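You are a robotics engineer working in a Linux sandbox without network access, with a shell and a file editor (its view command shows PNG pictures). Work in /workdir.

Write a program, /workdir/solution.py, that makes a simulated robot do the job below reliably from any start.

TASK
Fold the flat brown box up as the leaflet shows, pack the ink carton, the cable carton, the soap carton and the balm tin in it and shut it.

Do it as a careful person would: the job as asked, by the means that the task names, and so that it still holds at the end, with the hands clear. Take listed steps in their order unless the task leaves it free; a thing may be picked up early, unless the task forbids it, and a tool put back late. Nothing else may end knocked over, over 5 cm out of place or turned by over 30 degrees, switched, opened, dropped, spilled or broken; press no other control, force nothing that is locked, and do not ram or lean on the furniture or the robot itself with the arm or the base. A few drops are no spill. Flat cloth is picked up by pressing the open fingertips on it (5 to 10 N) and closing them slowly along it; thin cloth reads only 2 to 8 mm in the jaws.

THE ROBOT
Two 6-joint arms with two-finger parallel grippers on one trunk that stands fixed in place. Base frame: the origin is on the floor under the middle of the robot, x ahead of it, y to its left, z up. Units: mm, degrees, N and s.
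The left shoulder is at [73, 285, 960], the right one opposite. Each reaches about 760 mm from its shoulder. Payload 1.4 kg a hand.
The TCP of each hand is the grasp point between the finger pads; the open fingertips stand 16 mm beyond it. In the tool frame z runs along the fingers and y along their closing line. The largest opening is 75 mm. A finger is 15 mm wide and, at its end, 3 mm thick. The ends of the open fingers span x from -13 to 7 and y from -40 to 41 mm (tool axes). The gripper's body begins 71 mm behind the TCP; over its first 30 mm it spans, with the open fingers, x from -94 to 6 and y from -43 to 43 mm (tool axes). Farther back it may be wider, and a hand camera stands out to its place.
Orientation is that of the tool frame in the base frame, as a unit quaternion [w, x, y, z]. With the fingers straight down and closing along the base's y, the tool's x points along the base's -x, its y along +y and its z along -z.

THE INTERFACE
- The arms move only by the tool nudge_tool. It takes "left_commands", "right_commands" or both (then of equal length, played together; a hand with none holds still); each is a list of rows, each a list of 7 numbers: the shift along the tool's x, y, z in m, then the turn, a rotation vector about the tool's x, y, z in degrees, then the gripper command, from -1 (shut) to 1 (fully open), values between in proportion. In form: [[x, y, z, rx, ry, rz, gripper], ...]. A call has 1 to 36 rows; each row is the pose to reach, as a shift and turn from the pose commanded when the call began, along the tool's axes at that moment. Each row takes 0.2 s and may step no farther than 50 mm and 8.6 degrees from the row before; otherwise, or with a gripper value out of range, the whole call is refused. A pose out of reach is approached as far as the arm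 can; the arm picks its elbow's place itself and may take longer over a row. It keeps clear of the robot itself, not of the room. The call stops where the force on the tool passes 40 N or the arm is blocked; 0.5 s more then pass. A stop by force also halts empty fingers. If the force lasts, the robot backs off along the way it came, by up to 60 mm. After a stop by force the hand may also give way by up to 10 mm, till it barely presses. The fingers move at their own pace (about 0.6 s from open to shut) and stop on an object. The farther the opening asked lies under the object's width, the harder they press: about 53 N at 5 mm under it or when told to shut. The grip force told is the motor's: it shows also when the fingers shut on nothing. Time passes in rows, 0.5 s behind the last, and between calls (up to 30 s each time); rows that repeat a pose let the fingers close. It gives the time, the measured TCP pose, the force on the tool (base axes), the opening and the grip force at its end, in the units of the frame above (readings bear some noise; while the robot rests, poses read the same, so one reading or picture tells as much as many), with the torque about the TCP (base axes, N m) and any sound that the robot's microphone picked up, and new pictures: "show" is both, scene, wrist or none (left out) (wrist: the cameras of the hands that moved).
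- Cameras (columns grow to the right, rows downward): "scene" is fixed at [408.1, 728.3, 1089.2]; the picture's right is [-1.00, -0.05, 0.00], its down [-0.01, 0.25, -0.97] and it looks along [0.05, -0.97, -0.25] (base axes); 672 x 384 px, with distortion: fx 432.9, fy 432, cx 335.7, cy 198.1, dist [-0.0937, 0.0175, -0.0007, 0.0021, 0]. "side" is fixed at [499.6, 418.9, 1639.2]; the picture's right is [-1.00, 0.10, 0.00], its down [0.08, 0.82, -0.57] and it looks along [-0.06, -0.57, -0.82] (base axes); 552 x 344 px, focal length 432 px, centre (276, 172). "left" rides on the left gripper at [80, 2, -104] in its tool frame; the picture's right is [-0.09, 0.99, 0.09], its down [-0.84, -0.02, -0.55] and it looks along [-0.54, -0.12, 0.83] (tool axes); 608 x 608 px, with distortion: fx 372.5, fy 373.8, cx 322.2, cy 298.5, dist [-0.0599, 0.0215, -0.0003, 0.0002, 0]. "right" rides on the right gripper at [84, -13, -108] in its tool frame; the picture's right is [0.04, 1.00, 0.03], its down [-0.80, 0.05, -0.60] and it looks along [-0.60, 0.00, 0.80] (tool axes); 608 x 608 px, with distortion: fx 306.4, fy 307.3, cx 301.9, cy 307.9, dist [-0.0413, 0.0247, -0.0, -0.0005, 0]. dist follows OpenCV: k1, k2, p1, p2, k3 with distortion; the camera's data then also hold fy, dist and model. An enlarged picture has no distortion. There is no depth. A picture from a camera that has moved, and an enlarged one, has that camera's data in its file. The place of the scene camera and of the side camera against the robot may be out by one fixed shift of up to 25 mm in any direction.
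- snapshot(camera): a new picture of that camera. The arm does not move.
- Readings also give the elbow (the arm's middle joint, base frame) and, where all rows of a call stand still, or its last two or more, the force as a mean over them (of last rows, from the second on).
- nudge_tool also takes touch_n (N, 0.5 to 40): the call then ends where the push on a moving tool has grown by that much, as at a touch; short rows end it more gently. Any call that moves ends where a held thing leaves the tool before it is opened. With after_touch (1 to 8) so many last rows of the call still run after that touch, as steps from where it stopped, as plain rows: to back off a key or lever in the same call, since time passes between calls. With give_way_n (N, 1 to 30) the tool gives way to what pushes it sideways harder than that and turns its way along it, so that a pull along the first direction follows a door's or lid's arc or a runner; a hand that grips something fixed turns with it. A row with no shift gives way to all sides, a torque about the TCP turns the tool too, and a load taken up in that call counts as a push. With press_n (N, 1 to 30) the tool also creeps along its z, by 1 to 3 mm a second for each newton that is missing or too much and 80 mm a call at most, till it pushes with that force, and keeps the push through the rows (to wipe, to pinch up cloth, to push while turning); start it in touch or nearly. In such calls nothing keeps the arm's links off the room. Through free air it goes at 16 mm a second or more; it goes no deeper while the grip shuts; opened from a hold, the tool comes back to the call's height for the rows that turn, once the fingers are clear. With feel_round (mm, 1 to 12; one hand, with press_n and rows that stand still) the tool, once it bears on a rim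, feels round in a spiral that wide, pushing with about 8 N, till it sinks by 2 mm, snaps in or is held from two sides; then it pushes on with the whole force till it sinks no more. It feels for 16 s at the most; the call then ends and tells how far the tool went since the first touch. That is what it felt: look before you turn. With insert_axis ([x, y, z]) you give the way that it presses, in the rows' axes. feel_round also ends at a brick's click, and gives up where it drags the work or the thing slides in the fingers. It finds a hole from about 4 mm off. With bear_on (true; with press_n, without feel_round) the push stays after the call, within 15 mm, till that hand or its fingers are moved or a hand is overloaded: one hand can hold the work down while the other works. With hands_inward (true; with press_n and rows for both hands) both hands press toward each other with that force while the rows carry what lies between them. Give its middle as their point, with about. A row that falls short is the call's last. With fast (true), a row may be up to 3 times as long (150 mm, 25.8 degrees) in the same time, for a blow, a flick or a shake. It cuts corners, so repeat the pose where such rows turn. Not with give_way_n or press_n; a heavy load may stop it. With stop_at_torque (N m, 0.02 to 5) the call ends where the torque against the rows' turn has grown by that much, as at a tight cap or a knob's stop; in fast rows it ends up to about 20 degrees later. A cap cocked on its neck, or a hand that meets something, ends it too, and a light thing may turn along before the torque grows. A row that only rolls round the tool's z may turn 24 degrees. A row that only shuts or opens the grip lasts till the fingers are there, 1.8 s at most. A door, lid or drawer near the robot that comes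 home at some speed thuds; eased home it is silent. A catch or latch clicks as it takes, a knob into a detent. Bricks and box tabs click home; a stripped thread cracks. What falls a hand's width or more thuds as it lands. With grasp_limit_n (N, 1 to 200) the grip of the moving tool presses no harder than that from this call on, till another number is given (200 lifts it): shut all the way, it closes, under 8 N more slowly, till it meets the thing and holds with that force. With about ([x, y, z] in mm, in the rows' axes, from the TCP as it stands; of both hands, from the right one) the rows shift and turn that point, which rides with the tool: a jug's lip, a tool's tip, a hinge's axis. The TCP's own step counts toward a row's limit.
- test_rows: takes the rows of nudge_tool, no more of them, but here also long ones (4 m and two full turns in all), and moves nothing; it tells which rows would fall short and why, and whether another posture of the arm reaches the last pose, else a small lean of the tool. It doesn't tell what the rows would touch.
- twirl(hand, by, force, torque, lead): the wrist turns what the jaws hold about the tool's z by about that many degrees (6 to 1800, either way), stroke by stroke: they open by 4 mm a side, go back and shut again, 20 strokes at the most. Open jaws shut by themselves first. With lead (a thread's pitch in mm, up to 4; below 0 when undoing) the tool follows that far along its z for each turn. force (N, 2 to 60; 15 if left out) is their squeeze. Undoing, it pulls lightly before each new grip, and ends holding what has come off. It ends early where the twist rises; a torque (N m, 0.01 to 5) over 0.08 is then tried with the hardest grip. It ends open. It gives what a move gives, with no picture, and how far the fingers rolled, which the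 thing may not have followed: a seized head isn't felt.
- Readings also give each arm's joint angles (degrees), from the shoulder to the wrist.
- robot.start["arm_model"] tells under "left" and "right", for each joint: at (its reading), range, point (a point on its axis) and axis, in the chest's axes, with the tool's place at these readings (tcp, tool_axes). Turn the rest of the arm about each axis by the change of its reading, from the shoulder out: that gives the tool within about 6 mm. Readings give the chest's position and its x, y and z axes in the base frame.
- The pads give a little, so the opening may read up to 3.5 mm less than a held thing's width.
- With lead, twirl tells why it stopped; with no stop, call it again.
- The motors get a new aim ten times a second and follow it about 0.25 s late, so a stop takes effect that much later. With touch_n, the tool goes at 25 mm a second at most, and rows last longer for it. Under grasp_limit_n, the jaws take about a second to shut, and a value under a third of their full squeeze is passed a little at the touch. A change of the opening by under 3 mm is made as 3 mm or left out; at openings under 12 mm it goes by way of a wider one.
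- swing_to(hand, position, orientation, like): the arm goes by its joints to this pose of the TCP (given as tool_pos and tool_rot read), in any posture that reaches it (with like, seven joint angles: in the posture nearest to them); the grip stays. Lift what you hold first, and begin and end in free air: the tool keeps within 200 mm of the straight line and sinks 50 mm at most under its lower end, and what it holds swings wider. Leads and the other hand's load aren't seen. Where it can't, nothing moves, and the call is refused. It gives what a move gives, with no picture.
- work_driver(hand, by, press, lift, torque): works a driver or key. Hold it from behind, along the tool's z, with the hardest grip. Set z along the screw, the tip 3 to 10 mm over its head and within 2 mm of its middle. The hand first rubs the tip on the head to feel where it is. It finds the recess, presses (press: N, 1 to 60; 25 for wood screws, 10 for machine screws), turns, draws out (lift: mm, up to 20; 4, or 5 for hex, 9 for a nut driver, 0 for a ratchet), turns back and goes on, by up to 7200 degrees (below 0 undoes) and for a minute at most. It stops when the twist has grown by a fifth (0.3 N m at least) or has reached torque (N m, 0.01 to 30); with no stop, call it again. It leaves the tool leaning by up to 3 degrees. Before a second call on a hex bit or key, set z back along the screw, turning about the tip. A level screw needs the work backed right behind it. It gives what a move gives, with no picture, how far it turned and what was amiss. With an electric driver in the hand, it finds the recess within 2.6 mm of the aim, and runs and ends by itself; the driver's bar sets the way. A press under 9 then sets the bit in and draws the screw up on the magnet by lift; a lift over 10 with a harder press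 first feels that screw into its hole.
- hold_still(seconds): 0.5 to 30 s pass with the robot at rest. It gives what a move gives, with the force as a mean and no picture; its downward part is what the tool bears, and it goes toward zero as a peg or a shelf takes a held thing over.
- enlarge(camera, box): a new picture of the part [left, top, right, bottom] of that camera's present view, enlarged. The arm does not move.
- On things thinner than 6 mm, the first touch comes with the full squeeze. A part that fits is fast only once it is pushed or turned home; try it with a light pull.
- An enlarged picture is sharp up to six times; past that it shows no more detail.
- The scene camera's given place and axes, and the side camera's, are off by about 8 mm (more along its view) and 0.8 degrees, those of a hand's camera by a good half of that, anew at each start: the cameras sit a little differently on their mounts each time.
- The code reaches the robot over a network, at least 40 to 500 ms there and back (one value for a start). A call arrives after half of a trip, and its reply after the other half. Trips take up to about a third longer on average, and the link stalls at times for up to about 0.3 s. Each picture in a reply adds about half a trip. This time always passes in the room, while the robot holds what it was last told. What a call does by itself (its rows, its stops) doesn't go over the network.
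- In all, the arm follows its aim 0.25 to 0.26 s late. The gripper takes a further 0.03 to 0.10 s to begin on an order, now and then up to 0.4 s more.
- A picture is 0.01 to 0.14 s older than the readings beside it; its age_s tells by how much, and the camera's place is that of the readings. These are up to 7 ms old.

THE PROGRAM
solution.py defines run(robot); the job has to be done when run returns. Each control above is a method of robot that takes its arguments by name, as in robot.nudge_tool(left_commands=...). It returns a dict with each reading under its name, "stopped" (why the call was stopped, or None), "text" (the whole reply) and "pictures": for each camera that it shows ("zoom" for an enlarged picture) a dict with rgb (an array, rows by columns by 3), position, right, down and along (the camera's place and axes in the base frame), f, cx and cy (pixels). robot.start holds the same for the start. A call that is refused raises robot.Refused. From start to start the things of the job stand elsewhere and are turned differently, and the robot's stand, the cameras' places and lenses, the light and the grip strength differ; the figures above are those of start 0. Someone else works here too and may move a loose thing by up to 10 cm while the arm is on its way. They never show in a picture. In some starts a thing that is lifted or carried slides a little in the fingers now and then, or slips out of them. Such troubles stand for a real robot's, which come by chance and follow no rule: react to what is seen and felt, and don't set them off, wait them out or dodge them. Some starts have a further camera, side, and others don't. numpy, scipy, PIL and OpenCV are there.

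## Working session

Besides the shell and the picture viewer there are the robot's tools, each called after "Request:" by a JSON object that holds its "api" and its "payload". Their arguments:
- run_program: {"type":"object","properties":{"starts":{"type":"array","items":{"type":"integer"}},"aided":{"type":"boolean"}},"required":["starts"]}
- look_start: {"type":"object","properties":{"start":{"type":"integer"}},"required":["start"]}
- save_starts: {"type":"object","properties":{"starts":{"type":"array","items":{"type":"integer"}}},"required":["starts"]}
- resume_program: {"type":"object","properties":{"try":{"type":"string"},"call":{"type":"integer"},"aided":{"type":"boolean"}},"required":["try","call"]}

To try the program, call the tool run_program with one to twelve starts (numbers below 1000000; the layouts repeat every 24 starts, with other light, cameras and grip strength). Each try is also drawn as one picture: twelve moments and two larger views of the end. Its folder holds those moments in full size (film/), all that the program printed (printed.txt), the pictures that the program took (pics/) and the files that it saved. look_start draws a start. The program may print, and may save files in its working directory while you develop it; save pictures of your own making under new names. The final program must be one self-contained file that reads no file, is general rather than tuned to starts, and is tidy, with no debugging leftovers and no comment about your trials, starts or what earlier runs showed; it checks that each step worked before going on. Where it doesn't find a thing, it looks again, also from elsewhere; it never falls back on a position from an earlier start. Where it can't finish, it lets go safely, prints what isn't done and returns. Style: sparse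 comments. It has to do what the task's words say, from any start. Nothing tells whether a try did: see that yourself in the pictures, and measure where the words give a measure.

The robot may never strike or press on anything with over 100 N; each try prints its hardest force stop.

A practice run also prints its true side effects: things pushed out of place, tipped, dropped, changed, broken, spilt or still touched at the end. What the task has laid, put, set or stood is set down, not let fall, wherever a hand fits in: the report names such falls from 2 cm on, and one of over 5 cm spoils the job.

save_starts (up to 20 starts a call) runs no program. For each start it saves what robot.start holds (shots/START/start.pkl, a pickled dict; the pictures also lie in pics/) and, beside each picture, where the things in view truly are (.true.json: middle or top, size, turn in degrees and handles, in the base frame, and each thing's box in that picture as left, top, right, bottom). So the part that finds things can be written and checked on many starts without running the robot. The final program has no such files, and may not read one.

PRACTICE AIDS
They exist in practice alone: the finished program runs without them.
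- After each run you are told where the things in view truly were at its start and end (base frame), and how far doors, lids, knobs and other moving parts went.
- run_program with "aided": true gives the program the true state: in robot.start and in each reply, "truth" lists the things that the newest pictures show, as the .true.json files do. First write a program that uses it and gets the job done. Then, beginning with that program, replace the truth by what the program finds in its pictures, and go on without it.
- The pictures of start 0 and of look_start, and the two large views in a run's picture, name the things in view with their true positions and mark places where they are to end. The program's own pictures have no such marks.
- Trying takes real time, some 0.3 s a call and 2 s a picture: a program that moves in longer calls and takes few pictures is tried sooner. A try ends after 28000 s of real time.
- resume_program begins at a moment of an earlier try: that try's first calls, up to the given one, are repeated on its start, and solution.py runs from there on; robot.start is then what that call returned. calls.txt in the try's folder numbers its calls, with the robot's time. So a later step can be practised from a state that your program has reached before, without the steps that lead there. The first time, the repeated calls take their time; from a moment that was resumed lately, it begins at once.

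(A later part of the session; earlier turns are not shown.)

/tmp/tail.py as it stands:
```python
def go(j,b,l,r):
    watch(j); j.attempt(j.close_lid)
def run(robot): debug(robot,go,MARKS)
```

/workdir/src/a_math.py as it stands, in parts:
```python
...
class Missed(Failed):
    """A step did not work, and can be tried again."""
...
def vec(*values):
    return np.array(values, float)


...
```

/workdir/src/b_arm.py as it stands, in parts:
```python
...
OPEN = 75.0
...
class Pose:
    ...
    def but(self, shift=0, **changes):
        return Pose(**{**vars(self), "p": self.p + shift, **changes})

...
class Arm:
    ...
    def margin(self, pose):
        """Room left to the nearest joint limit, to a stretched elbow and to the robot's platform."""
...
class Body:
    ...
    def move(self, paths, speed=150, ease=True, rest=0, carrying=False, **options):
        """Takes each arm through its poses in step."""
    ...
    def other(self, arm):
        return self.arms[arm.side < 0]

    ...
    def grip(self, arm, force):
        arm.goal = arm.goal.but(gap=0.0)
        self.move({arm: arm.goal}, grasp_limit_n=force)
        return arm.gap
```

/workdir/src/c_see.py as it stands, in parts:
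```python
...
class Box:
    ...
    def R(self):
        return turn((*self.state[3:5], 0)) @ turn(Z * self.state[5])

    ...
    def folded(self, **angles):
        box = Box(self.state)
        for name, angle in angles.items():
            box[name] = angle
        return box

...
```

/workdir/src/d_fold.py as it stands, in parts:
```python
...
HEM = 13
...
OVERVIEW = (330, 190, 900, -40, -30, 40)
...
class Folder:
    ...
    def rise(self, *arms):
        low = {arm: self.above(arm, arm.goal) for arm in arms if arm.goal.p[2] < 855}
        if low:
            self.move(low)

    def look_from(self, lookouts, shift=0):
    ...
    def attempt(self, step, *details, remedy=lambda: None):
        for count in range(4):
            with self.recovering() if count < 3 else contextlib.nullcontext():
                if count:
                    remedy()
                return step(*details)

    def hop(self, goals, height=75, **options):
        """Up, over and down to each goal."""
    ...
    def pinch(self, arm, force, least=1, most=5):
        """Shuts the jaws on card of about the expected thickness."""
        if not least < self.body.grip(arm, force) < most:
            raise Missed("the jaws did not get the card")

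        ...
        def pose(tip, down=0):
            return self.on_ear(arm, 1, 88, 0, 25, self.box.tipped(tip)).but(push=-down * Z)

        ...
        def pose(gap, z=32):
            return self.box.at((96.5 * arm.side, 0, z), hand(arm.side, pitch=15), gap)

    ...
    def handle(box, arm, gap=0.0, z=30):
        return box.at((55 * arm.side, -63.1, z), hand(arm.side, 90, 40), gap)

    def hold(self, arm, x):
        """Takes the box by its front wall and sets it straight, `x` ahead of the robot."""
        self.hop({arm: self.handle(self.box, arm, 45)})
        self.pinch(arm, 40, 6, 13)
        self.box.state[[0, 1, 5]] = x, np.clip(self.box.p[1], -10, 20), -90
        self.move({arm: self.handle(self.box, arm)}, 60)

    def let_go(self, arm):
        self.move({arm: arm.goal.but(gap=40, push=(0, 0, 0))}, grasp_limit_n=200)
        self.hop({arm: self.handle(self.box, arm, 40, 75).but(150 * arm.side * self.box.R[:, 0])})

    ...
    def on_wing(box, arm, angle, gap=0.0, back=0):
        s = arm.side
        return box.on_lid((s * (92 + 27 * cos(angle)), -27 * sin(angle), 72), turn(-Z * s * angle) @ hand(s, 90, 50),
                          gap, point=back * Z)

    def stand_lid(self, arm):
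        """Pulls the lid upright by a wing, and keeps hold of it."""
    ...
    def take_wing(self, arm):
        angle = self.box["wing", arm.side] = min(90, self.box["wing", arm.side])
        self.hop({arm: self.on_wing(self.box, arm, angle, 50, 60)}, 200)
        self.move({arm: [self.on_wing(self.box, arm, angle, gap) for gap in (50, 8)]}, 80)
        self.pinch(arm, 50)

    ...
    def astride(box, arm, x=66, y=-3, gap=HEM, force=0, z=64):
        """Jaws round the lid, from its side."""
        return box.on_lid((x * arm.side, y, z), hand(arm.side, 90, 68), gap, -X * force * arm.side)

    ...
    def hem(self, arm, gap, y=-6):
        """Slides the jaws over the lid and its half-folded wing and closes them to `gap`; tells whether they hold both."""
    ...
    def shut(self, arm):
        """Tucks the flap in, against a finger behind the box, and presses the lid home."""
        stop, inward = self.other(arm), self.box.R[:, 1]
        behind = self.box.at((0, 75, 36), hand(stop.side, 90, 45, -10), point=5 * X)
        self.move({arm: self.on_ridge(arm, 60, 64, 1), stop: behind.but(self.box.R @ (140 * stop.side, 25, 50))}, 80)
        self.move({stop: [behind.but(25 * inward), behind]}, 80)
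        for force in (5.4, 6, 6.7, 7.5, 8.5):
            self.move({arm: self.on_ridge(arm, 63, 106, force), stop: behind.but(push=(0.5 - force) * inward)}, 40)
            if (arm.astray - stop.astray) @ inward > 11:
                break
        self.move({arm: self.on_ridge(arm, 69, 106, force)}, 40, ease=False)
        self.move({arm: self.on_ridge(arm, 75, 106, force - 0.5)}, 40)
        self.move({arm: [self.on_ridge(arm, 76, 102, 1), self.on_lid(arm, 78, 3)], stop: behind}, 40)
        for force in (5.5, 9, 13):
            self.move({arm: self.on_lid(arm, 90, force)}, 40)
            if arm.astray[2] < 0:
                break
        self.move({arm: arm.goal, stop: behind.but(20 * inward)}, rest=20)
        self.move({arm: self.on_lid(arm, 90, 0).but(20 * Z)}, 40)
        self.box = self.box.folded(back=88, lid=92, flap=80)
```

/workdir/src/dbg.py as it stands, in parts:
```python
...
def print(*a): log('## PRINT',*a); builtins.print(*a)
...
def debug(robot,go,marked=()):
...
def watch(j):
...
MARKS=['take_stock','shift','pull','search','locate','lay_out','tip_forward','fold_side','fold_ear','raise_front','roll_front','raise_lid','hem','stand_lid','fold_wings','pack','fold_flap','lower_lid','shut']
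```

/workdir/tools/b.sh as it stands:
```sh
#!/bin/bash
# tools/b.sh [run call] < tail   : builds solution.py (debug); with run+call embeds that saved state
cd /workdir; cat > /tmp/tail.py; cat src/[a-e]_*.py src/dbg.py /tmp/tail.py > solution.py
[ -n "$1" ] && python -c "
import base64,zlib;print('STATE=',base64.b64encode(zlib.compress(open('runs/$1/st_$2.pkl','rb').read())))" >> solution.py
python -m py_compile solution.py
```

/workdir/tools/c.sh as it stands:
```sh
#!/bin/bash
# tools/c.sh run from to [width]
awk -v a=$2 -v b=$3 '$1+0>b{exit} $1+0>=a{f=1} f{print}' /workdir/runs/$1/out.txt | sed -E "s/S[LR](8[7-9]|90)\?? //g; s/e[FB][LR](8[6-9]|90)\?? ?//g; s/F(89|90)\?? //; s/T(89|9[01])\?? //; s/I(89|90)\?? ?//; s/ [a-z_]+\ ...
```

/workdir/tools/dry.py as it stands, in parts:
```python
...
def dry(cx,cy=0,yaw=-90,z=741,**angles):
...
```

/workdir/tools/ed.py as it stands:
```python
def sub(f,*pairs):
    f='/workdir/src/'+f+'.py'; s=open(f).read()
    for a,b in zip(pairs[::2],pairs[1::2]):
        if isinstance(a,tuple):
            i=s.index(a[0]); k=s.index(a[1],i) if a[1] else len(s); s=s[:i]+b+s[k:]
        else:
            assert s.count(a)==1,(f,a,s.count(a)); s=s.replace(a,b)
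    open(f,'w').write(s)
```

```bash
cd /workdir && tools/c.sh 070_start60 353 405 150 | grep -E 'hem|shut|end' ; tools/b.sh 069_start60 340 <<'E'
def go(j,b,l,r):
    watch(j); hem=j.hem; ys=[10,None,-24,8]
    def h(arm,gap,y=-6):
        k=ys.pop(0) if ys else None
        return hem(arm,gap,y if k is None else k)
    j.hem=h; j.attempt(j.close_lid)
def run(robot): debug(robot,go,MARKS)
E
```

```text
355 hem R 136,79,111 d 1,-1,-1 f -1,0,0 g38 | 379,-5,749,-91,0 B70 L20 wR68
356 hem L -77,84,112 d -1,-1,0 f 3,1,-2 g2 R 67,81,113 d 1,-1,1 f -1,0,-1 g18 | 383,-4,749,-90,0 B70 L19 wR153
357 hem R 67,83,113 d 1,1,1 f -2,0,-1 g6 | 382,-3,749,-91,0 B70 L19 wR172
## 357 871s hem(right,0,-6)=True | 382,-3,749,-91,0 B70 L19 wR172
363 hem L -135,79,112 d 0,0,0 f 1,0,0 g38 | 380,2,749,-92,0 B69 L20 wL69 wR172
364 hem L -67,82,112 d -1,0,0 f 0,0,1 g19 R 67,82,112 d 1,0,0 f -4,1,-3 g5 | 381,-1,749,-93,0 B69 L20 wL150 wR172
365 hem L -66,83,113 d 0,1,1 f 2,0,-1 g14 | 381,-1,749,-93,0 B69 L19 wL160 wR172
## > 365 hem stopped in row 2 (left hand): the held thing left the tool; the commanded pose is now the measured one
366 hem L -66,83,113 d 0,1,1 f 2,1,-1 g12 R 67,81,112 d 1,-2,0 f -3,0,-3 g5 | 381,-1,749,-93,0 B70 L19 wL162 wR172
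## > 366 hem stopped in row 2 (left hand): the held thing left the tool; the commanded pose is now the measured one
367 hem L -66,83,112 d 0,0,0 f 0,0,-1 g12 R 67,81,113 d 1,-1,1 f -2,1,-2 g5 | 381,-1,749,-93,0 B70 L19 wL163 wR172
## 367 901s hem(left,13,-6)=True | 381,-1,749,-93,0 B70 L19 wL163 wR172
368 leave_hem R 150,70,111 d 0,0,0 f 0,0,1 g75 | 381,-1,749,-93,0 B70 L19 wL162 wR104
388 shut L -135,99,88 d 1,-1,-1 f -3,0,4 g0 R -2,-32,102 d 2,2,-2 f -1,1,-4 g51 | 382,-2,749,-90,0 L60 fl61 wL98 wR91
389 shut L 3,76,39 d -1,1,0 f 0,0,1 g0 | 383,-2,749,-90,0 B90 L60 fl61 wR91
390 shut L 2,70,39 d -2,-6,-1 f -1,-4,2 g0 R 0,-28,92 d 4,3,-1 f -1,5,-3 g37 | 383,-2,749,-90,0 B90 L65 fl101 wR91
391 shut L 2,69,39 d -2,-6,-1 f -1,-4,2 g0 R 0,-26,93 d 4,5,0 f -1,5,-4 g37 | 383,-2,749,-90,0 B90 L64 fl105 wR91
392 shut R 0,-33,81 d 5,2,-2 f -1,6,-4 g37 | 382,-3,749,-90,0 B90 L72 fl103
393 shut R 1,-37,68 d 5,1,-3 f -1,6,-4 g37 | 381,-3,749,-89,0 B90 L78 fl100
394 shut L 3,75,39 d 0,-1,-1 f -2,0,3 g0 R -3,-39,75 d 2,5,-1 f 0,-1,0 g51 | 381,-3,749,-89,0 B87 L82 fl93
395 shut R 0,-45,55 d 4,1,-3 f 1,0,0 g51 | 381,-3,749,-89,0 B88 L94 fl86
396 shut L 3,93,40 d 0,-2,0 f 0,0,1 g0 R 0,-45,55 d 4,1,-3 f 1,0,1 g51 | 381,-3,749,-89,0 B88 L95 fl85
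397 shut R -3,-45,78 d 2,1,0 f -1,0,-1 g51 | 381,-3,749,-89,0 B88 L95 fl85
## 397 980s shut(right) | 381,-3,749,-89,0 B88 L95 fl85 wL98? wR91?
## 403 989s end | 381,-3,749,-89,0 B88? L95? fl85? wL98 wR91
```

Request:
{"api": "resume_program", "payload": {"try": "069_start60", "call": 340, "aided": true}}

```text
start 60: the program ran to its end; ended at 990 s after 63 calls; force stops 0; side effects: none; picture: runs/071_start60/film.png
truly, at the start (base frame, mm): flat brown box middle [376.0, -98.0, 749.0], turned -75.0 degrees; ink carton middle [371.0, 131.0, 757.0], turned -107.0 degrees; flat brown box inside top [378.0, -97.0, 751.0], turned -75.0 degrees; cable carton middle [563.0, 121.0, 757.0], turned -118.0 degrees; soap carton middle [462.0, -346.0, 756.0], turned 163.0 degrees; balm tin middle [247.0, -316.0, 756.0], turned -102.0 degrees; flat brown box right front ear middle [319.0, -239.0, 749.0], turned to -0.0 degrees (shut 90.0, open 0.0); flat brown box right side middle [408.0, -215.0, 749.0], turned to 0.0 degrees (shut 90.0, open 0.0); flat brown box front wall middle [288.0, -122.0, 749.0], turned to -0.0 degrees (shut 90.0, open 0.0); flat brown box wall top middle [260.0, -129.0, 749.0], turned to -0.0 degrees (shut 90.0, open 0.0); flat brown box inner wall middle [234.0, -137.0, 749.0], turned to -0.0 degrees (shut 90.0, open 0.0); flat brown box right back ear middle [496.0, -191.0, 749.0], turned to 0.0 degrees (shut 90.0, open 0.0); flat brown box back wall middle [465.0, -74.0, 749.0], turned to -0.0 degrees (shut 90.0, open 0.0); flat brown box left front ear middle [255.0, -5.0, 749.0], turned to -0.0 degrees (shut 90.0, open 0.0); flat brown box left side middle [344.0, 20.0, 749.0], turned to 0.0 degrees (shut 90.0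, open 0.0); wheel tyre middle [561.0, 561.0, 760.0], turned -78.0 degrees
truly, at the end (base frame, mm): flat brown box middle [381.0, -4.0, 749.0], turned -89.0 degrees; ink carton middle [390.0, -35.0, 760.0], turned -89.0 degrees; flat brown box inside top [382.0, -4.0, 751.0], turned -89.0 degrees; cable carton middle [390.0, 38.0, 760.0], turned -89.0 degrees; soap carton middle [392.0, -39.0, 779.0], turned 90.0 degrees; balm tin middle [389.0, 35.0, 778.0], turned -7.0 degrees; flat brown box left side middle [379.0, 93.0, 774.0], turned to 89.7 degrees (shut 90.0, open 0.0); flat brown box right side middle [382.0, -100.0, 774.0], turned to 89.7 degrees (shut 90.0, open 0.0); flat brown box left lid wing middle [384.0, 87.0, 778.0], turned to 95.7 degrees (shut 90.0, open 0.0); flat brown box right lid wing middle [387.0, -95.0, 778.0], turned to 91.1 degrees (shut 90.0, open 0.0); flat brown box right front ear middle [318.0, -72.0, 774.0], turned to 89.6 degrees (shut 90.0, open 0.0); flat brown box left front ear middle [316.0, 63.0, 774.0], turned to 89.6 degrees (shut 90.0, open 0.0); flat brown box wall top middle [317.0, -5.0, 799.0], turned to 88.7 degrees (shut 90.0, open 0.0); flat brown box left back ear middle [443.0, 66.0, 774.0], turned to 89.4 degrees (shut 90.0, open 0.0); flat brown box right back ear middle [445.0, -71.0, 774.0], turned to 89.4 degrees (shut 90.0, open 0.0); flat brown box front wall middle [314.0, -5.0, 774.0], turned to 89.4 degrees (shut 90.0, open 0.0)
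truly, parts that move: flat brown box right front ear turns from 90 (shut) to 0 (open) degrees: -0 at the start, -0 to 89.6 on the way, 89.6 at the end; flat brown box right side turns from 90 (shut) to 0 (open) degrees: 0 at the start, 0 to 89.7 on the way, 89.7 at the end; flat brown box front wall turns from 90 (shut) to 0 (open) degrees: -0 at the start, -0 to 89.5 on the way, 89.4 at the end; flat brown box wall top turns from 90 (shut) to 0 (open) degrees: -0 at the start, -0 to 89.8 on the way, 88.7 at the end; flat brown box inner wall turns from 90 (shut) to 0 (open) degrees: -0 at the start, -0 to 90.9 on the way, 90.5 at the end; flat brown box right back ear turns from 90 (shut) to 0 (open) degrees: 0 at the start, 0 to 90.4 on the way, 89.4 at the end; flat brown box back wall turns from 90 (shut) to 0 (open) degrees: -0 at the start, -0 to 90.5 on the way, 87.6 at the end; flat brown box left front ear turns from 90 (shut) to 0 (open) degrees: -0 at the start, -0 to 89.6 on the way, 89.6 at the end
```

```bash
cd /workdir && tools/c.sh 071_start60 353 405 150 | grep -E 'hem|MISS|end|take_w|turn_w'
```

```text
353 turn_wing R 104,61,120 d 2,0,0 f 1,-2,3 g2 | 379,-6,749,-91,0 B69 L21 wR68
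355 hem R 136,95,111 d 1,-1,-1 f -2,0,-1 g38 | 379,-6,749,-91,0 B70 L19 wR68
356 hem L -77,85,112 d -1,-1,0 f 5,1,-2 g2 R 68,82,111 d 2,1,-1 f -2,0,-1 g17 | 384,-5,749,-90,0 B70 L19 wR152
357 hem R 69,85,111 d 3,2,-1 f -1,0,0 g5 | 382,-4,749,-91,0 B69 L20 wR172
## 357 870s hem(right,0,10)=True | 382,-4,749,-91,0 B69 L20 wR172
360 turn_wing L -77,64,121 d 1,2,1 f 0,0,0 g2 | 383,-1,749,-92,0 B69 L21 wL122 wR172
361 turn_wing L -103,61,122 d -1,1,2 f 2,4,-4 g2 | 381,2,750,-92,0 B68 L22 wL70 wR172
363 hem L -135,80,111 d 0,0,-1 f 1,0,0 g39 | 381,3,749,-93,0 B70 L18 wL69 wR172
364 hem L -67,82,113 d -1,1,1 f 1,0,-1 g17 R 67,82,111 d 1,0,-1 f -3,1,-2 g5 | 383,0,749,-93,0 B71 L18 wL154 wR172
365 hem L -67,84,112 d -1,1,0 f 1,0,0 g13 | 382,-1,749,-93,0 B70 L18 wL161 wR172
## 365 898s hem(left,13,-6)=True | 382,-1,749,-93,0 B70 L18 wL161 wR172
366 leave_hem R 150,70,111 d 0,0,-1 f -1,0,0 g75 | 382,-1,749,-92,0 B70 L18 wL161 wR104
368 take_wing R 90,61,121 d -2,3,1 f 0,-5,6 g10 | 382,-1,749,-92,0 B71 L17 wL161 wR96
370 turn_wing R 90,62,121 d 0,3,1 f 0,-4,4 g2 | 382,0,749,-92,0 B72 L16 wL162 wR91
## 403 989s end | 381,-4,749,-89,0 B88? L95? fl85? wL96 wR91
```

```bash
cd /workdir && sed -i 's/for force in (5.5, 9, 13):/for force in (4.2, 8, 12):/' src/d_fold.py; tools/b.sh 069_start60 340 <<'E'
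def go(j,b,l,r):
    watch(j); hem=j.hem; ys=[-28,None,-21,-28,-28]
    def h(arm,gap,y=-6):
        k=ys.pop(0) if ys else None
        return hem(arm,gap,y if k is None else k)
    j.hem=h; j.attempt(j.close_lid)
def run(robot): debug(robot,go,MARKS)
E
```

```text
(no output)
```

Request:
{"api": "resume_program", "payload": {"try": "069_start60", "call": 340, "aided": true}}

```text
start 60: the program ran to its end; ended at 921 s after 46 calls; force stops 0; side effects: none; picture: runs/072_start60/film.png
truly, at the start (base frame, mm): flat brown box middle [376.0, -98.0, 749.0], turned -75.0 degrees; ink carton middle [371.0, 131.0, 757.0], turned -107.0 degrees; flat brown box inside top [378.0, -97.0, 751.0], turned -75.0 degrees; cable carton middle [563.0, 121.0, 757.0], turned -118.0 degrees; soap carton middle [462.0, -346.0, 756.0], turned 163.0 degrees; balm tin middle [247.0, -316.0, 756.0], turned -102.0 degrees; flat brown box right front ear middle [319.0, -239.0, 749.0], turned to -0.0 degrees (shut 90.0, open 0.0); flat brown box right side middle [408.0, -215.0, 749.0], turned to 0.0 degrees (shut 90.0, open 0.0); flat brown box front wall middle [288.0, -122.0, 749.0], turned to -0.0 degrees (shut 90.0, open 0.0); flat brown box wall top middle [260.0, -129.0, 749.0], turned to -0.0 degrees (shut 90.0, open 0.0); flat brown box inner wall middle [234.0, -137.0, 749.0], turned to -0.0 degrees (shut 90.0, open 0.0); flat brown box right back ear middle [496.0, -191.0, 749.0], turned to 0.0 degrees (shut 90.0, open 0.0); flat brown box back wall middle [465.0, -74.0, 749.0], turned to -0.0 degrees (shut 90.0, open 0.0); flat brown box left front ear middle [255.0, -5.0, 749.0], turned to -0.0 degrees (shut 90.0, open 0.0); flat brown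 box left side middle [344.0, 20.0, 749.0], turned to 0.0 degrees (shut 90.0, open 0.0); wheel tyre middle [561.0, 561.0, 760.0], turned -78.0 degrees
truly, at the end (base frame, mm): flat brown box middle [339.0, -24.0, 749.0], turned -43.0 degrees; ink carton middle [366.0, -38.0, 760.0], turned -46.0 degrees; flat brown box inside top [340.0, -23.0, 751.0], turned -43.0 degrees; cable carton middle [312.0, 16.0, 760.0], turned -45.0 degrees; soap carton middle [368.0, -38.0, 779.0], turned 133.0 degrees; balm tin middle [317.0, 10.0, 778.0], turned 43.0 degrees; flat brown box left lid wing middle [354.0, 155.0, 835.0], turned to 1.4 degrees (shut 90.0, open 0.0); flat brown box lid flap middle [468.0, 115.0, 898.0], turned to 0.0 degrees (shut 90.0, open 0.0); flat brown box left back ear middle [332.0, 69.0, 775.0], turned to 88.7 degrees (shut 90.0, open 0.0); flat brown box lid middle [434.0, 78.0, 833.0], turned to 9.2 degrees (shut 90.0, open 0.0); flat brown box wall top middle [296.0, -71.0, 799.0], turned to 88.6 degrees (shut 90.0, open 0.0); flat brown box left side middle [268.0, 42.0, 774.0], turned to 89.3 degrees (shut 90.0, open 0.0); flat brown box front wall middle [293.0, -73.0, 774.0], turned to 89.4 degrees (shut 90.0, open 0.0); flat brown box inner wall middle [298.0, -68.0, 775.0], turned to 90.6 degrees (shut 90.0, open 0.0); flat brown box right side middle [410.0, -90.0, 774.0], turned to 89.3 degrees (shut 90.0, open 0.0); flat brown box back wall middle [397.0, 38.0, 767.0], turned to 43.6 degrees (shut 90.0, open 0.0)
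truly, parts that move: flat brown box right front ear turns from 90 (shut) to 0 (open) degrees: -0 at the start, -0 to 89.6 on the way, 89.6 at the end; flat brown box right side turns from 90 (shut) to 0 (open) degrees: 0 at the start, 0 to 89.3 on the way, 89.3 at the end; flat brown box front wall turns from 90 (shut) to 0 (open) degrees: -0 at the start, -0 to 89.5 on the way, 89.4 at the end; flat brown box wall top turns from 90 (shut) to 0 (open) degrees: -0 at the start, -0 to 89.8 on the way, 88.6 at the end; flat brown box inner wall turns from 90 (shut) to 0 (open) degrees: -0 at the start, -0 to 90.9 on the way, 90.6 at the end; flat brown box right back ear turns from 90 (shut) to 0 (open) degrees: 0 at the start, 0 to 88.5 on the way, 88.1 at the end; flat brown box back wall turns from 90 (shut) to 0 (open) degrees: -0 at the start, -0 to 74.3 on the way, 43.6 at the end; flat brown box left front ear turns from 90 (shut) to 0 (open) degrees: -0 at the start, -0 to 89.6 on the way, 89.6 at the end
exception
```

```bash
cd /workdir && tools/c.sh 072_start60 353 405 190 | grep -v -E 'rise|travel'
```

```text
353 turn_wing R 103,62,121 d 1,1,1 f -1,1,-2 g2 | 379,-5,749,-91,0 B68 L22 wR68
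354 leave_wing R 120,22,154 d 2,1,-1 f 2,-5,7 g25 | 380,-5,749,-91,0 B69 L21 wR68
355 hem R 136,57,111 d 1,-1,-1 f -2,0,-1 g38 | 380,-5,749,-91,0 B69 L20 wR68
356 hem L -78,88,112 d -2,3,0 f 6,1,-4 g2 R 70,75,108 d 4,-6,-4 f -2,1,0 g17 | 391,-5,749,-88,0 B70 L20 wL-2 wR155
357 hem R 69,79,109 d 3,-4,-3 f -2,1,0 g0 | 392,-6,749,-88,0 B71 L19 wL-2 wR148
358 hem R 68,80,109 d 2,-7,-3 f -3,2,-1 g0 | 392,-6,749,-88,0 B71 L19 wL-2 wR152
359 leave_hem R 150,70,110 d 0,-1,-2 f -1,0,-1 g75 | 398,-6,749,-89,0 B73 L19 wL-2 wR87
## 359 874s hem(right,0,-28)=False | 398,-6,749,-89,0 I91? B73 L19 wL-2 wR87
360 hop R 144,33,157 d 1,-1,-1 f 0,0,1 g51 | 398,-6,749,-89,0 B73 L18 wR87
361 take_wing R 112,68,119 d 1,2,-1 f 3,-3,5 g10 | 397,-6,749,-89,0 B73 L18 wR87
362 grip R 112,69,119 d 0,2,-1 f 3,-4,6 g0 | 397,-6,749,-89,0 B73 L18 wR87
## MISS 362 Missed('the jaws did not get the card')
363 retreat L -78,93,113 d 0,1,0 f 0,0,0 g2 R 111,69,118 d 0,1,-1 f 1,-1,2 g0 | 398,-6,749,-90,0 B74 L17 wR87
364 retreat L -78,95,113 d 0,3,0 f -1,-1,0 g23 R 111,69,118 d 0,1,-1 f 1,-1,2 g0 | 398,-6,749,-90,0 B72 L14 wR87
365 retreat L -119,92,130 d 1,0,0 f -1,-1,1 g23 R 134,44,147 d -1,0,0 f 2,-2,3 g0 | 395,-2,749,-86,0 B70 L13 wR87
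## 374 903s locate(back,lid) | 339,-24,749,-43,0 I91 B44 L9 wR87?
## box 326,-21,751,-42 err [ 0.4 -1.1  0.  -0. ] sup 0.82 SL84/89 eBL84/89
## MISS 374 Missed('the left hand cannot reach [243. -30. 781.]')
375 retreat L -238,216,202 d -2,-2,1 f 0,0,-2 g0 R 168,-228,196 d -1,-1,-1 f 2,2,7 g0 | 339,-24,749,-43,0 I91 B44 L9
376 retreat L -239,216,203 d -2,-2,2 f 0,0,-2 g0 R 168,-228,196 d -1,-1,-1 f 2,2,7 g0 | 339,-24,749,-43,0 I91 B44 L9
377 retreat L -239,216,203 d -2,-2,2 f 0,0,-2 g0 R 168,-228,196 d -1,-1,-1 f 2,2,7 g0 | 339,-24,749,-43,0 I91 B44 L9
## 380 913s locate(back,lid) | 339,-24,749,-43,0 I91 B44 L9 wR87?
## box 325,-19,751,-42 err [-0.4  0.6  0.  -0.2] sup 0.72 eBL84/89
## MISS 380 Missed('the left hand cannot reach [242. -28. 781.]')
381 retreat L -145,122,147 d 0,0,-1 f -3,2,2 g0 R 110,-158,147 d 0,0,-1 f 1,-1,1 g0 | 339,-24,749,-43,0 I91 B44 L9
382 retreat L -145,122,147 d 0,0,-1 f -3,2,2 g0 R 110,-158,147 d 0,0,-1 f 1,-1,1 g0 | 339,-24,749,-43,0 I91 B44 L9
383 retreat L -171,142,178 d 1,-1,0 f -3,2,2 g0 R 129,-186,180 d 1,0,1 f -2,3,-3 g0 | 339,-24,749,-43,0 I91 B44 L9
## 386 920s locate(back,lid) | 339,-24,749,-43,0 I91 B44 L9 wR87?
## box 325,-20,751,-42 err [-0.4 -0.   0.  -0.2] sup 0.73 eBL84/89
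## EXC <run_path>.Missed: the left hand cannot reach [242. -29. 781.] [('go', 1951), ('attempt', 1013), ('close_lid', 1804), ('w', 1908), ('fold_wings', 1786), ('hold', 1247), ('hop', 1024),
## 386 920s end | 339,-24,749,-43,0 I91 B44 L9 wR87?
```

```bash
cd /workdir && python - <<'E'
import sys; sys.path.insert(0,'tools')
from ed import sub
sub('d_fold', ('''        with contextlib.suppress(Missed):
            self.move({arm: arm.goal.but(gap=min(OPEN''','''        self.rise(*arms)

    @contextlib'''), '''        for back, wider in ((0, 20), (40, 25), (40, 0)):
            clear = {arm: arm.goal.but(-back * arm.goal.R[:, 2], gap=min(OPEN, arm.gap + wider * (arm.gap > 1))) for arm in arms}
            with contextlib.suppress(Missed):
                self.move({arm: pose if arm.margin(pose) > 2 else pose.but(p=arm.goal.p) for arm, pose in clear.items()}, 80,
                          **({"grasp_limit_n": 200} if back else {"rest": 1}))
''',
'''        self.hop({arm: self.handle(self.box, arm, 45)})
''', '''        other = self.other(arm)
        if arm.margin(self.handle(self.box, arm)) < 3 < other.margin(self.handle(self.box, other)):
            self.hold(other, x)
            self.let_go(other)
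        self.hop({arm: self.handle(self.box, arm, 45)})
''')
E
sed -n '/def retreat/,/def recovering/p' src/d_fold.py
tools/b.sh 069_start60 340 <<'E'
def go(j,b,l,r):
    watch(j); hem=j.hem; tw=j.turn_wing; ks=[0,0,1,1,1]; ts=[70]
    def h(arm,gap,y=-6):
        k=ks.pop(0) if ks else 0
        if k: j.astride=lambda box,arm,x=66,y=-3,gap=HEM,force=0,z=64: Folder.astride(box,arm,x,y-9*(gap in(38,28)),58 if gap in(38,28) else gap,force,z)
        try: return hem(arm,gap,y)
        finally: vars(j).pop('astride',0)
    def t(arm,angle,rest=0):
        if angle==122 and ts: return tw(arm,ts.pop(0),rest)
        return tw(arm,angle,rest)
    j.hem=h; j.turn_wing=t; j.attempt(j.close_lid)
def run(robot): debug(robot,go,MARKS)
E
```

```text
    def retreat(self):
        """Stops pushing, lets go, draws the fingers back and lifts both hands."""
        arms = self.body.arms
        with contextlib.suppress(Missed):
            self.move({arm: arm.now for arm in arms}, 80)
        for back, wider in ((0, 20), (40, 25), (40, 0)):
            clear = {arm: arm.goal.but(-back * arm.goal.R[:, 2], gap=min(OPEN, arm.gap + wider * (arm.gap > 1))) for arm in arms}
            with contextlib.suppress(Missed):
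                self.move({arm: pose if arm.margin(pose) > 2 else pose.but(p=arm.goal.p) for arm, pose in clear.items()}, 80,
                          **({"grasp_limit_n": 200} if back else {"rest": 1}))
        self.rise(*arms)

    @contextlib.contextmanager
    def recovering(self):
```

Request:
{"api": "resume_program", "payload": {"try": "069_start60", "call": 340, "aided": true}}

```text
start 60: the program ran to its end; ended at 1116 s after 102 calls; force stops 0; side effects: flat box front is still touched; flat box inner is still touched; picture: runs/073_start60/film.png
truly, at the start (base frame, mm): flat brown box middle [376.0, -98.0, 749.0], turned -75.0 degrees; ink carton middle [371.0, 131.0, 757.0], turned -107.0 degrees; flat brown box inside top [378.0, -97.0, 751.0], turned -75.0 degrees; cable carton middle [563.0, 121.0, 757.0], turned -118.0 degrees; soap carton middle [462.0, -346.0, 756.0], turned 163.0 degrees; balm tin middle [247.0, -316.0, 756.0], turned -102.0 degrees; flat brown box right front ear middle [319.0, -239.0, 749.0], turned to -0.0 degrees (shut 90.0, open 0.0); flat brown box right side middle [408.0, -215.0, 749.0], turned to 0.0 degrees (shut 90.0, open 0.0); flat brown box front wall middle [288.0, -122.0, 749.0], turned to -0.0 degrees (shut 90.0, open 0.0); flat brown box wall top middle [260.0, -129.0, 749.0], turned to -0.0 degrees (shut 90.0, open 0.0); flat brown box inner wall middle [234.0, -137.0, 749.0], turned to -0.0 degrees (shut 90.0, open 0.0); flat brown box right back ear middle [496.0, -191.0, 749.0], turned to 0.0 degrees (shut 90.0, open 0.0); flat brown box back wall middle [465.0, -74.0, 749.0], turned to -0.0 degrees (shut 90.0, open 0.0); flat brown box left front ear middle [255.0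, -5.0, 749.0], turned to -0.0 degrees (shut 90.0, open 0.0); flat brown box left side middle [344.0, 20.0, 749.0], turned to 0.0 degrees (shut 90.0, open 0.0); wheel tyre middle [561.0, 561.0, 760.0], turned -78.0 degrees
truly, at the end (base frame, mm): flat brown box middle [383.0, 11.0, 749.0], turned -91.0 degrees; ink carton middle [393.0, -22.0, 760.0], turned -90.0 degrees; flat brown box inside top [385.0, 11.0, 751.0], turned -91.0 degrees; cable carton middle [395.0, 52.0, 760.0], turned -89.0 degrees; soap carton middle [399.0, -25.0, 779.0], turned 89.0 degrees; balm tin middle [396.0, 48.0, 778.0], turned -7.0 degrees; flat brown box left front ear middle [321.0, 80.0, 775.0], turned to 89.6 degrees (shut 90.0, open 0.0); flat brown box wall top middle [319.0, 12.0, 799.0], turned to 86.8 degrees (shut 90.0, open 0.0); flat brown box inner wall middle [323.0, 12.0, 775.0], turned to 93.7 degrees (shut 90.0, open 0.0); flat brown box front wall middle [316.0, 12.0, 774.0], turned to 89.5 degrees (shut 90.0, open 0.0); flat brown box left side middle [385.0, 108.0, 774.0], turned to 89.2 degrees (shut 90.0, open 0.0); flat brown box left back ear middle [448.0, 79.0, 775.0], turned to 88.8 degrees (shut 90.0, open 0.0); flat brown box right front ear middle [318.0, -55.0, 775.0], turned to 89.6 degrees (shut 90.0, open 0.0); flat brown box back wall middle [468.0, 9.0, 766.0], turned to 42.0 degrees (shut 90.0, open 0.0); flat brown box right side middle [381.0, -86.0, 774.0], turned to 89.3 degrees (shut 90.0, open 0.0); flat brown box right back ear middle [446.0, -59.0, 775.0], turned to 87.5 degrees (shut 90.0, open 0.0)
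truly, parts that move: flat brown box right front ear turns from 90 (shut) to 0 (open) degrees: -0 at the start, -0 to 89.6 on the way, 89.6 at the end; flat brown box right side turns from 90 (shut) to 0 (open) degrees: 0 at the start, 0 to 89.3 on the way, 89.3 at the end; flat brown box front wall turns from 90 (shut) to 0 (open) degrees: -0 at the start, -0 to 89.7 on the way, 89.5 at the end; flat brown box wall top turns from 90 (shut) to 0 (open) degrees: -0 at the start, -0 to 89.8 on the way, 86.8 at the end; flat brown box inner wall turns from 90 (shut) to 0 (open) degrees: -0 at the start, -0 to 93.7 on the way, 93.7 at the end; flat brown box right back ear turns from 90 (shut) to 0 (open) degrees: 0 at the start, 0 to 88.4 on the way, 87.5 at the end; flat brown box back wall turns from 90 (shut) to 0 (open) degrees: -0 at the start, -0 to 73.4 on the way, 42 at the end; flat brown box left front ear turns from 90 (shut) to 0 (open) degrees: -0 at the start, -0 to 89.6 on the way, 89.6 at the end
exception
```

```bash
cd /workdir && tools/c.sh 073_start60 353 445 135 | grep -v -E 'rise|travel|leave_wing|turn_wing' | sed -E 's/ f [-0-9]+,[-0-9]+,[-0-9]+//g; s/,7(49|50|51),/,/' | head -75
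```

```text
355 hem R 136,79,111 d 1,-1,-1 g39 | 379,-4,-91,0 B70 L19 wR37
356 hem L -77,85,112 d -1,-1,0 g2 R 66,82,113 d 0,0,1 g17 | 383,-7,-90,0 B69 L21 wR26
357 hem R 65,86,114 d -1,3,2 g2 | 381,-6,-91,0 B69 L20 wR5
358 hem R 66,88,112 d 0,1,0 g2 | 382,-7,-90,0 B70 L20 wR5
359 leave_hem R 150,71,111 d 0,0,-1 g75 | 382,-7,-90,0 B70 L20 wR16
## 359 872s hem(right,0,-6)=False | 382,-7,-90,0 B70 L20 wR16
360 hop R 147,34,156 d 3,0,-3 g51 | 382,-7,-90,0 B70 L20 wR16
361 take_wing R 111,71,121 d 0,5,1 g8 | 382,-7,-90,0 B70 L20 wR16
362 grip R 111,71,121 d 0,4,1 g0 | 382,-7,-90,0 B70 L20 wR16
## MISS 362 Missed('the jaws did not get the card')
363 retreat L -77,82,111 d 0,-2,-1 g2 R 110,72,121 d -1,2,0 g0 | 382,-7,-90,0 B72 L17 wR16
364 retreat L -77,81,111 d 0,-3,-1 g23 R 110,72,121 d -1,2,0 g0 | 382,-7,-90,0 B71 L14 wR16
365 retreat L -112,85,126 d 2,0,0 g47 R 132,48,146 d 0,-1,-1 g0 | 381,-5,-88,0 B64 L12 wR16
366 retreat L -151,82,140 d 0,-2,-1 g47 R 154,27,172 d 0,1,0 g0 | 381,-4,-87,0 B42 L9 wR16
## 369 894s locate(back,lid) | 381,-4,-87,0 B42? L9? wR16?
## box 368,2,-87 err [ 0.3  1.7  0.  -0.7] sup 0.74 T81/89
370 hop L -55,-64,29 d 0,-1,-1 g45 | 381,-4,-87,0 B42
371 grip L -55,-64,29 d 0,0,-1 g9 | 381,-4,-88,0 I92 B42
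372 hold L -54,-62,29 d 1,1,-1 g9 | 386,-3,-90,0 I92 B42
373 hop R 166,156,119 d 2,0,-3 g73 | 386,-3,-90,0 I92 B42 wR16
374 stand_lid R 121,86,117 d 2,3,-3 g8 | 385,-3,-90,0 I92 L13 wR20
375 grip R 122,87,117 d 3,3,-3 g2 | 385,-2,-90,0 I92 L16 wR6
## 375 915s stand_lid(right) | 385,-2,-90,0 I92 B42? L16 wR6
376 let_go L -55,-65,28 d 0,-2,-2 g41 | 385,-2,-90,0 T88 I91 L16 wR6
377 hop L -206,-63,74 d -1,0,-1 g41 | 385,-2,-90,0 B73 L16 wR7
378 hop L -156,72,109 d -1,-2,-3 g75 | 385,-2,-90,0 B73 L16 wR7
379 clamp_lid L -77,84,111 d -1,-2,0 g9 | 383,-3,-88,0 B73 L16 wR8
380 grip L -77,84,113 d -1,-1,1 g2 | 385,-1,-90,0 B73 L16 wR6
384 hem R 135,80,110 d 0,1,-1 g38 | 383,0,-90,0 B72 L18 wR68
385 hem L -77,85,111 d -1,0,-1 g2 R 67,82,111 d 1,1,-1 g17 | 384,2,-90,0 B70 L20 wR148
386 hem R 67,85,112 d 1,2,0 g5 | 383,3,-91,0 B70 L19 wR172
## 386 950s hem(right,0,-6)=True | 383,3,-91,0 T88? I91? B70 L19 wR172
387 slip_to_wing L -119,85,122 d 0,1,2 g13 | 384,6,-92,0 B71 L19 wL2 wR172
388 grip L -119,85,122 d 0,2,2 g2 | 383,6,-92,0 B71 L19 wL6 wR172
392 hem L -136,70,111 d -1,0,-1 g58 | 380,9,-93,0 B70 L18 wL69 wR172
393 hem L -65,78,116 d 1,-4,4 g36 R 65,81,111 d -1,-1,-1 g5 | 382,13,-95,0 B69 L18 fl2 wL72 wR172
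394 hem L -65,78,117 d 1,-4,5 g36 | 382,13,-96,0 B69 L18 fl2 wL72 wR172
395 hem L -67,72,113 d -1,2,1 g36 | 381,12,-94,0 B71 L18 wL69 wR172
396 leave_hem L -150,69,111 d 0,-1,-1 g75 | 381,12,-94,0 B71 L17 wL69 wR172
## 396 982s hem(left,13,-6)=False | 381,12,-94,0 T88? I91? B71 L17 wL69 wR172
397 hop L -121,16,157 d -1,-1,-2 g51 | 381,12,-94,0 B71 L17 wL69 wR172
398 take_wing L -102,62,120 d 0,2,0 g9 | 381,12,-94,0 B71 L17 wL79 wR172
399 grip L -104,63,121 d -2,3,1 g2 | 382,11,-94,0 B70 L18 wL73 wR172
403 hem L -135,68,111 d 0,0,-1 g57 | 379,9,-93,0 B70 L18 wL72 wR172
404 hem L -66,79,115 d 0,-3,3 g37 R 64,82,111 d -2,0,-1 g5 | 386,12,-95,0 B71 L17 wL75 wR172
405 hem L -66,80,115 d 0,-3,3 g37 | 386,13,-96,0 B71 L17 wL75 wR172
406 hem L -67,71,112 d -1,2,0 g37 | 382,11,-93,0 B71 L18 wL72 wR172
407 leave_hem L -150,69,111 d 0,-2,-1 g75 | 382,11,-94,0 B71 L18 wL72 wR172
## 407 1017s hem(left,13,-8)=False | 382,11,-94,0 T88? I91? B71 L18 wL72 wR172
408 hop L -120,17,156 d 0,-1,-2 g50 | 382,11,-94,0 B71 L17 wL72 wR172
409 take_wing L -102,61,122 d 0,1,2 g8 | 382,11,-94,0 B71 L17 wL81 wR172
410 grip L -105,62,121 d -2,2,1 g2 | 383,10,-94,0 B70 L19 wL73 wR172
414 hem L -136,73,111 d -1,-1,-1 g57 | 380,9,-93,0 B68 L20 wL73 wR172
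415 hem L -65,79,115 d 1,-3,3 g37 R 65,82,111 d -1,0,-1 g4 | 382,12,-95,0 B68 L20 fl2 wL75 wR172
416 hem L -65,79,116 d 1,-3,4 g37 | 382,12,-96,0 B67 L20 fl2 wL75 wR172
417 hem L -67,71,112 d -1,2,0 g37 | 379,11,-93,0 B69 L20 wL73 wR172
418 leave_hem L -150,68,112 d 0,-2,0 g75 | 379,11,-94,0 B69 L19 wL73 wR172
## 418 1053s hem(left,13,-3)=False | 379,11,-94,0 T88? I91? B69 L19 wL73 wR172
419 hop L -119,17,156 d 0,-1,-2 g51 | 379,11,-94,0 B69 L19 wL73 wR172
420 take_wing L -103,62,120 d -1,1,0 g10 | 379,11,-94,0 B69 L19 wL79 wR172
421 grip L -106,63,120 d -3,2,0 g2 | 380,11,-94,0 B68 L20 wL73 wR172
## MISS 421 Missed('a wing of the lid does not fold over')
422 retreat L -106,66,121 d 0,3,1 g2 R 65,81,111 d 0,0,0 g5 | 382,14,-96,1 B69 L17 wL75 wR172
423 retreat L -106,67,121 d 0,4,1 g23 R 65,82,111 d 0,0,0 g23 | 382,14,-96,0 B68 L13 wL73 wR137
424 retreat L -117,33,146 d -1,-1,0 g48 R 102,83,125 d 0,1,-1 g48 | 381,13,-97,0 B43 L9 wL73 wR104
425 retreat L -128,5,171 d -1,0,0 g48 R 139,81,139 d 0,-1,-1 g48 | 381,13,-97,0 T88 L9 wL73 wR104
## 428 1080s locate(back,lid) | 381,13,-97,0 T88 I91 B43? L9? wL73 wR104
## box 369,19,-96 err [ 1.   1.3  0.  -0.1] sup 0.71 T82/88 wL67/73
429 hop L -55,-64,29 d 0,-1,-1 g44 | 381,13,-97,0 T88 I91 B43 wL73
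430 grip L -55,-63,28 d 0,0,-2 g9 | 381,14,-97,0 T88 I92 B43 wL73
431 hold L -55,-66,30 d 0,-3,0 g9 | 379,12,-91,1 T88 I92 B42 wL73
## MISS 431 Missed('the right hand cannot reach [486. -73. 951.]')
432 retreat L -55,-67,30 d 0,-1,1 g9 R 206,-68,150 d 0,1,0 g0 | 379,13,-91,0 T87 I93 B42 wL73
433 retreat L -55,-67,30 d -1,-1,0 g30 R 206,-68,150 d 0,1,0 g0 | 379,13,-91,0 T86 I93 B42 wL73
434 retreat L -81,-66,61 d 0,-1,1 g54 R 235,-73,177 d -1,1,2 g0 | 379,13,-91,0 T86 I93 B42 wL73
```

```bash
cd /workdir && python - <<'E'
import sys; sys.path.insert(0,'/workdir/tools')
from plan import *
for cx in (370,360):
 for B,L in ((40,8),(42,9)):
  for cy in (-10,20):
    j,b,l,r=dry(cx,cy,-90,733,B=B,L=L); a=r
    o=[]
    for ang in (25,45,60,70,80,85,90,95):
        p=j.on_wing(j.box,a,ang,50,60); up=p.but(Z*max(0,j.box.p[2]+200-p.p[2]))
        o.append('%d:%.0f/%.0f/%.0f'%(ang,a.margin(up),a.margin(p),a.margin(j.on_wing(j.box,a,ang))))
    print(cx,B,L,cy,a.name[0],*o, 'z%.0f'%(p.p[2]-j.box.p[2]))
E
```

```text
370 40 8 -10 r 25:-99/-99/-99 45:-99/10/15 60:7/15/19 70:9/16/19 80:5/13/17 85:-0/11/15 90:-99/8/13 95:-99/0/10 z165
370 40 8 20 r 25:-99/-99/-99 45:-99/9/14 60:6/14/16 70:5/13/16 80:-99/9/13 85:-99/5/11 90:-99/-99/8 95:-99/-99/3 z165
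370 42 9 -10 r 25:-99/-99/6 45:7/16/20 60:16/21/23 70:16/21/23 80:14/19/21 85:12/17/20 90:8/15/18 95:1/12/16 z167
370 42 9 20 r 25:-99/-99/6 45:8/16/19 60:14/19/21 70:14/19/20 80:10/16/18 85:7/14/17 90:-1/10/14 95:-99/4/11 z167
360 40 8 -10 r 25:-99/-99/2 45:-0/14/18 60:11/18/21 70:12/18/21 80:9/16/20 85:5/14/18 90:-0/12/16 95:-99/6/14 z165
360 40 8 20 r 25:-99/-99/2 45:1/13/17 60:10/17/19 70:10/16/19 80:4/13/16 85:-4/10/14 90:-99/5/12 95:-99/-99/8 z165
360 42 9 -10 r 25:-99/-99/11 45:10/19/22 60:18/23/25 70:19/23/25 80:17/21/24 85:14/20/22 90:11/18/21 95:5/15/19 z167
360 42 9 20 r 25:-99/-99/11 45:12/19/21 60:17/22/23 70:16/21/23 80:14/18/21 85:11/16/19 90:5/13/17 95:-99/9/14 z167
```

```bash
cd /workdir && python - <<'E'
import sys; sys.path.insert(0,'tools')
from ed import sub
sub('d_fold', ('    def take_wing','    def leave_wing'), '''    def take_wing(self, arm):
        angle = self.box["wing", arm.side] = min(100, self.box["wing", arm.side])
        pose = self.on_wing(self.box.folded(**UPRIGHT), arm, angle, 56).but(p=self.on_wing(self.box, arm, angle).p)
        self.hop({arm: pose.but(-60 * pose.R[:, 2])}, 200)
        self.move({arm: pose}, 80)
        self.move({arm: pose.but(gap=8)}, 80)
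        self.pinch(arm, 50)

''', 'self.box.folded(back=68, lid=22)','self.box.folded(**UPRIGHT)',
'HEM = 13\n','HEM = 13\nUPRIGHT = {"back": 68, "lid": 22}\n',
'68 if arm.gap > 16 else 45','68 if arm.gap > 16 else 20 + gap')
E
python - <<'E'
import sys; sys.path.insert(0,'/workdir/tools')
from plan import *
for B,L,cy in ((39,8,20),(42,12,-10)):
  for w in (26,45,70,104):
    j,b,l,r=dry(370,cy,-90,733,B=B,L=L,wR=w,S=90,F=90,T=90,I=90,e=90); b.robot.quiet=True; j.pinch=lambda a,f,*k:b.grip(a,f); b.look=lambda *a:[]
    j.look_from([OVERVIEW],vec(-30,cy,0)); j.hold(l,370); b.robot.worst=[99,999]
    try: j.stand_lid(r); print(B,w,b.robot.worst)
    except Failed as e: print(B,w,e)
E
tools/b.sh 069_start60 340 <<'E'
def go(j,b,l,r):
    watch(j); hem=j.hem; tw=j.turn_wing; ts=[70,122,70]; n=[0]; ff=j.fold_flap
    def h(arm,gap,y=-6):
        n[0]+=1
        if n[0]==4: raise Missed('forced')
        return hem(arm,gap,y)
    def t(arm,angle,rest=0):
        if angle==122 and ts: return tw(arm,ts.pop(0),rest)
        return tw(arm,angle,rest)
    def f(arm):
        ff(arm); j.fold_flap=ff; raise Missed('forced2')
    j.hem=h; j.turn_wing=t; j.fold_flap=f; j.attempt(j.close_lid)
def run(robot): debug(robot,go,MARKS)
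E
```

```text
39 26 [39, 80]
39 45 [40, 62]
39 70 [40, 62]
39 104 [40, 55]
42 26 [36, 79]
42 45 [36, 62]
42 70 [36, 63]
42 104 [36, 56]
```

Request:
{"api": "resume_program", "payload": {"try": "069_start60", "call": 340, "aided": true}}

```text
start 60: the program ran to its end; ended at 1027 s after 80 calls; force stops 0; side effects: none; picture: runs/074_start60/film.png
truly, at the start (base frame, mm): flat brown box middle [376.0, -98.0, 749.0], turned -75.0 degrees; ink carton middle [371.0, 131.0, 757.0], turned -107.0 degrees; flat brown box inside top [378.0, -97.0, 751.0], turned -75.0 degrees; cable carton middle [563.0, 121.0, 757.0], turned -118.0 degrees; soap carton middle [462.0, -346.0, 756.0], turned 163.0 degrees; balm tin middle [247.0, -316.0, 756.0], turned -102.0 degrees; flat brown box right front ear middle [319.0, -239.0, 749.0], turned to -0.0 degrees (shut 90.0, open 0.0); flat brown box right side middle [408.0, -215.0, 749.0], turned to 0.0 degrees (shut 90.0, open 0.0); flat brown box front wall middle [288.0, -122.0, 749.0], turned to -0.0 degrees (shut 90.0, open 0.0); flat brown box wall top middle [260.0, -129.0, 749.0], turned to -0.0 degrees (shut 90.0, open 0.0); flat brown box inner wall middle [234.0, -137.0, 749.0], turned to -0.0 degrees (shut 90.0, open 0.0); flat brown box right back ear middle [496.0, -191.0, 749.0], turned to 0.0 degrees (shut 90.0, open 0.0); flat brown box back wall middle [465.0, -74.0, 749.0], turned to -0.0 degrees (shut 90.0, open 0.0); flat brown box left front ear middle [255.0, -5.0, 749.0], turned to -0.0 degrees (shut 90.0, open 0.0); flat brown box left side middle [344.0, 20.0, 749.0], turned to 0.0 degrees (shut 90.0, open 0.0); wheel tyre middle [561.0, 561.0, 760.0], turned -78.0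 degrees
truly, at the end (base frame, mm): flat brown box middle [360.0, 12.0, 749.0], turned -100.0 degrees; ink carton middle [362.0, -21.0, 760.0], turned -99.0 degrees; flat brown box inside top [361.0, 11.0, 751.0], turned -100.0 degrees; cable carton middle [378.0, 50.0, 760.0], turned -99.0 degrees; soap carton middle [364.0, -25.0, 779.0], turned 81.0 degrees; balm tin middle [377.0, 46.0, 778.0], turned -17.0 degrees; flat brown box left side middle [376.0, 107.0, 774.0], turned to 89.3 degrees (shut 90.0, open 0.0); flat brown box left front ear middle [309.0, 89.0, 775.0], turned to 89.6 degrees (shut 90.0, open 0.0); flat brown box right side middle [343.0, -84.0, 774.0], turned to 89.3 degrees (shut 90.0, open 0.0); flat brown box right lid wing middle [483.0, -102.0, 839.0], turned to 92.4 degrees (shut 90.0, open 0.0); flat brown box left lid wing middle [516.0, 85.0, 838.0], turned to 68.7 degrees (shut 90.0, open 0.0); flat brown box right back ear middle [411.0, -67.0, 775.0], turned to 87.6 degrees (shut 90.0, open 0.0); flat brown box left back ear middle [434.0, 69.0, 775.0], turned to 89.0 degrees (shut 90.0, open 0.0); flat brown box wall top middle [297.0, 22.0, 799.0], turned to 87.9 degrees (shut 90.0, open 0.0); flat brown box front wall middle [294.0, 23.0, 774.0], turned to 89.4 degrees (shut 90.0, open 0.0); flat brown box inner wall middle [301.0, 22.0, 775.0], turned to 91.3 degrees (shut 90.0, open 0.0)
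truly, parts that move: flat brown box right front ear turns from 90 (shut) to 0 (open) degrees: -0 at the start, -0 to 89.6 on the way, 89.6 at the end; flat brown box right side turns from 90 (shut) to 0 (open) degrees: 0 at the start, 0 to 89.3 on the way, 89.3 at the end; flat brown box front wall turns from 90 (shut) to 0 (open) degrees: -0 at the start, -0 to 90.5 on the way, 89.4 at the end; flat brown box wall top turns from 90 (shut) to 0 (open) degrees: -0 at the start, -0 to 89.9 on the way, 87.9 at the end; flat brown box inner wall turns from 90 (shut) to 0 (open) degrees: -0 at the start, -0 to 91.6 on the way, 91.3 at the end; flat brown box right back ear turns from 90 (shut) to 0 (open) degrees: 0 at the start, 0 to 88.8 on the way, 87.6 at the end; flat brown box back wall turns from 90 (shut) to 0 (open) degrees: -0 at the start, -0 to 72.1 on the way, 41.3 at the end; flat brown box left front ear turns from 90 (shut) to 0 (open) degrees: -0 at the start, -0 to 90 on the way, 89.6 at the end
exception
```

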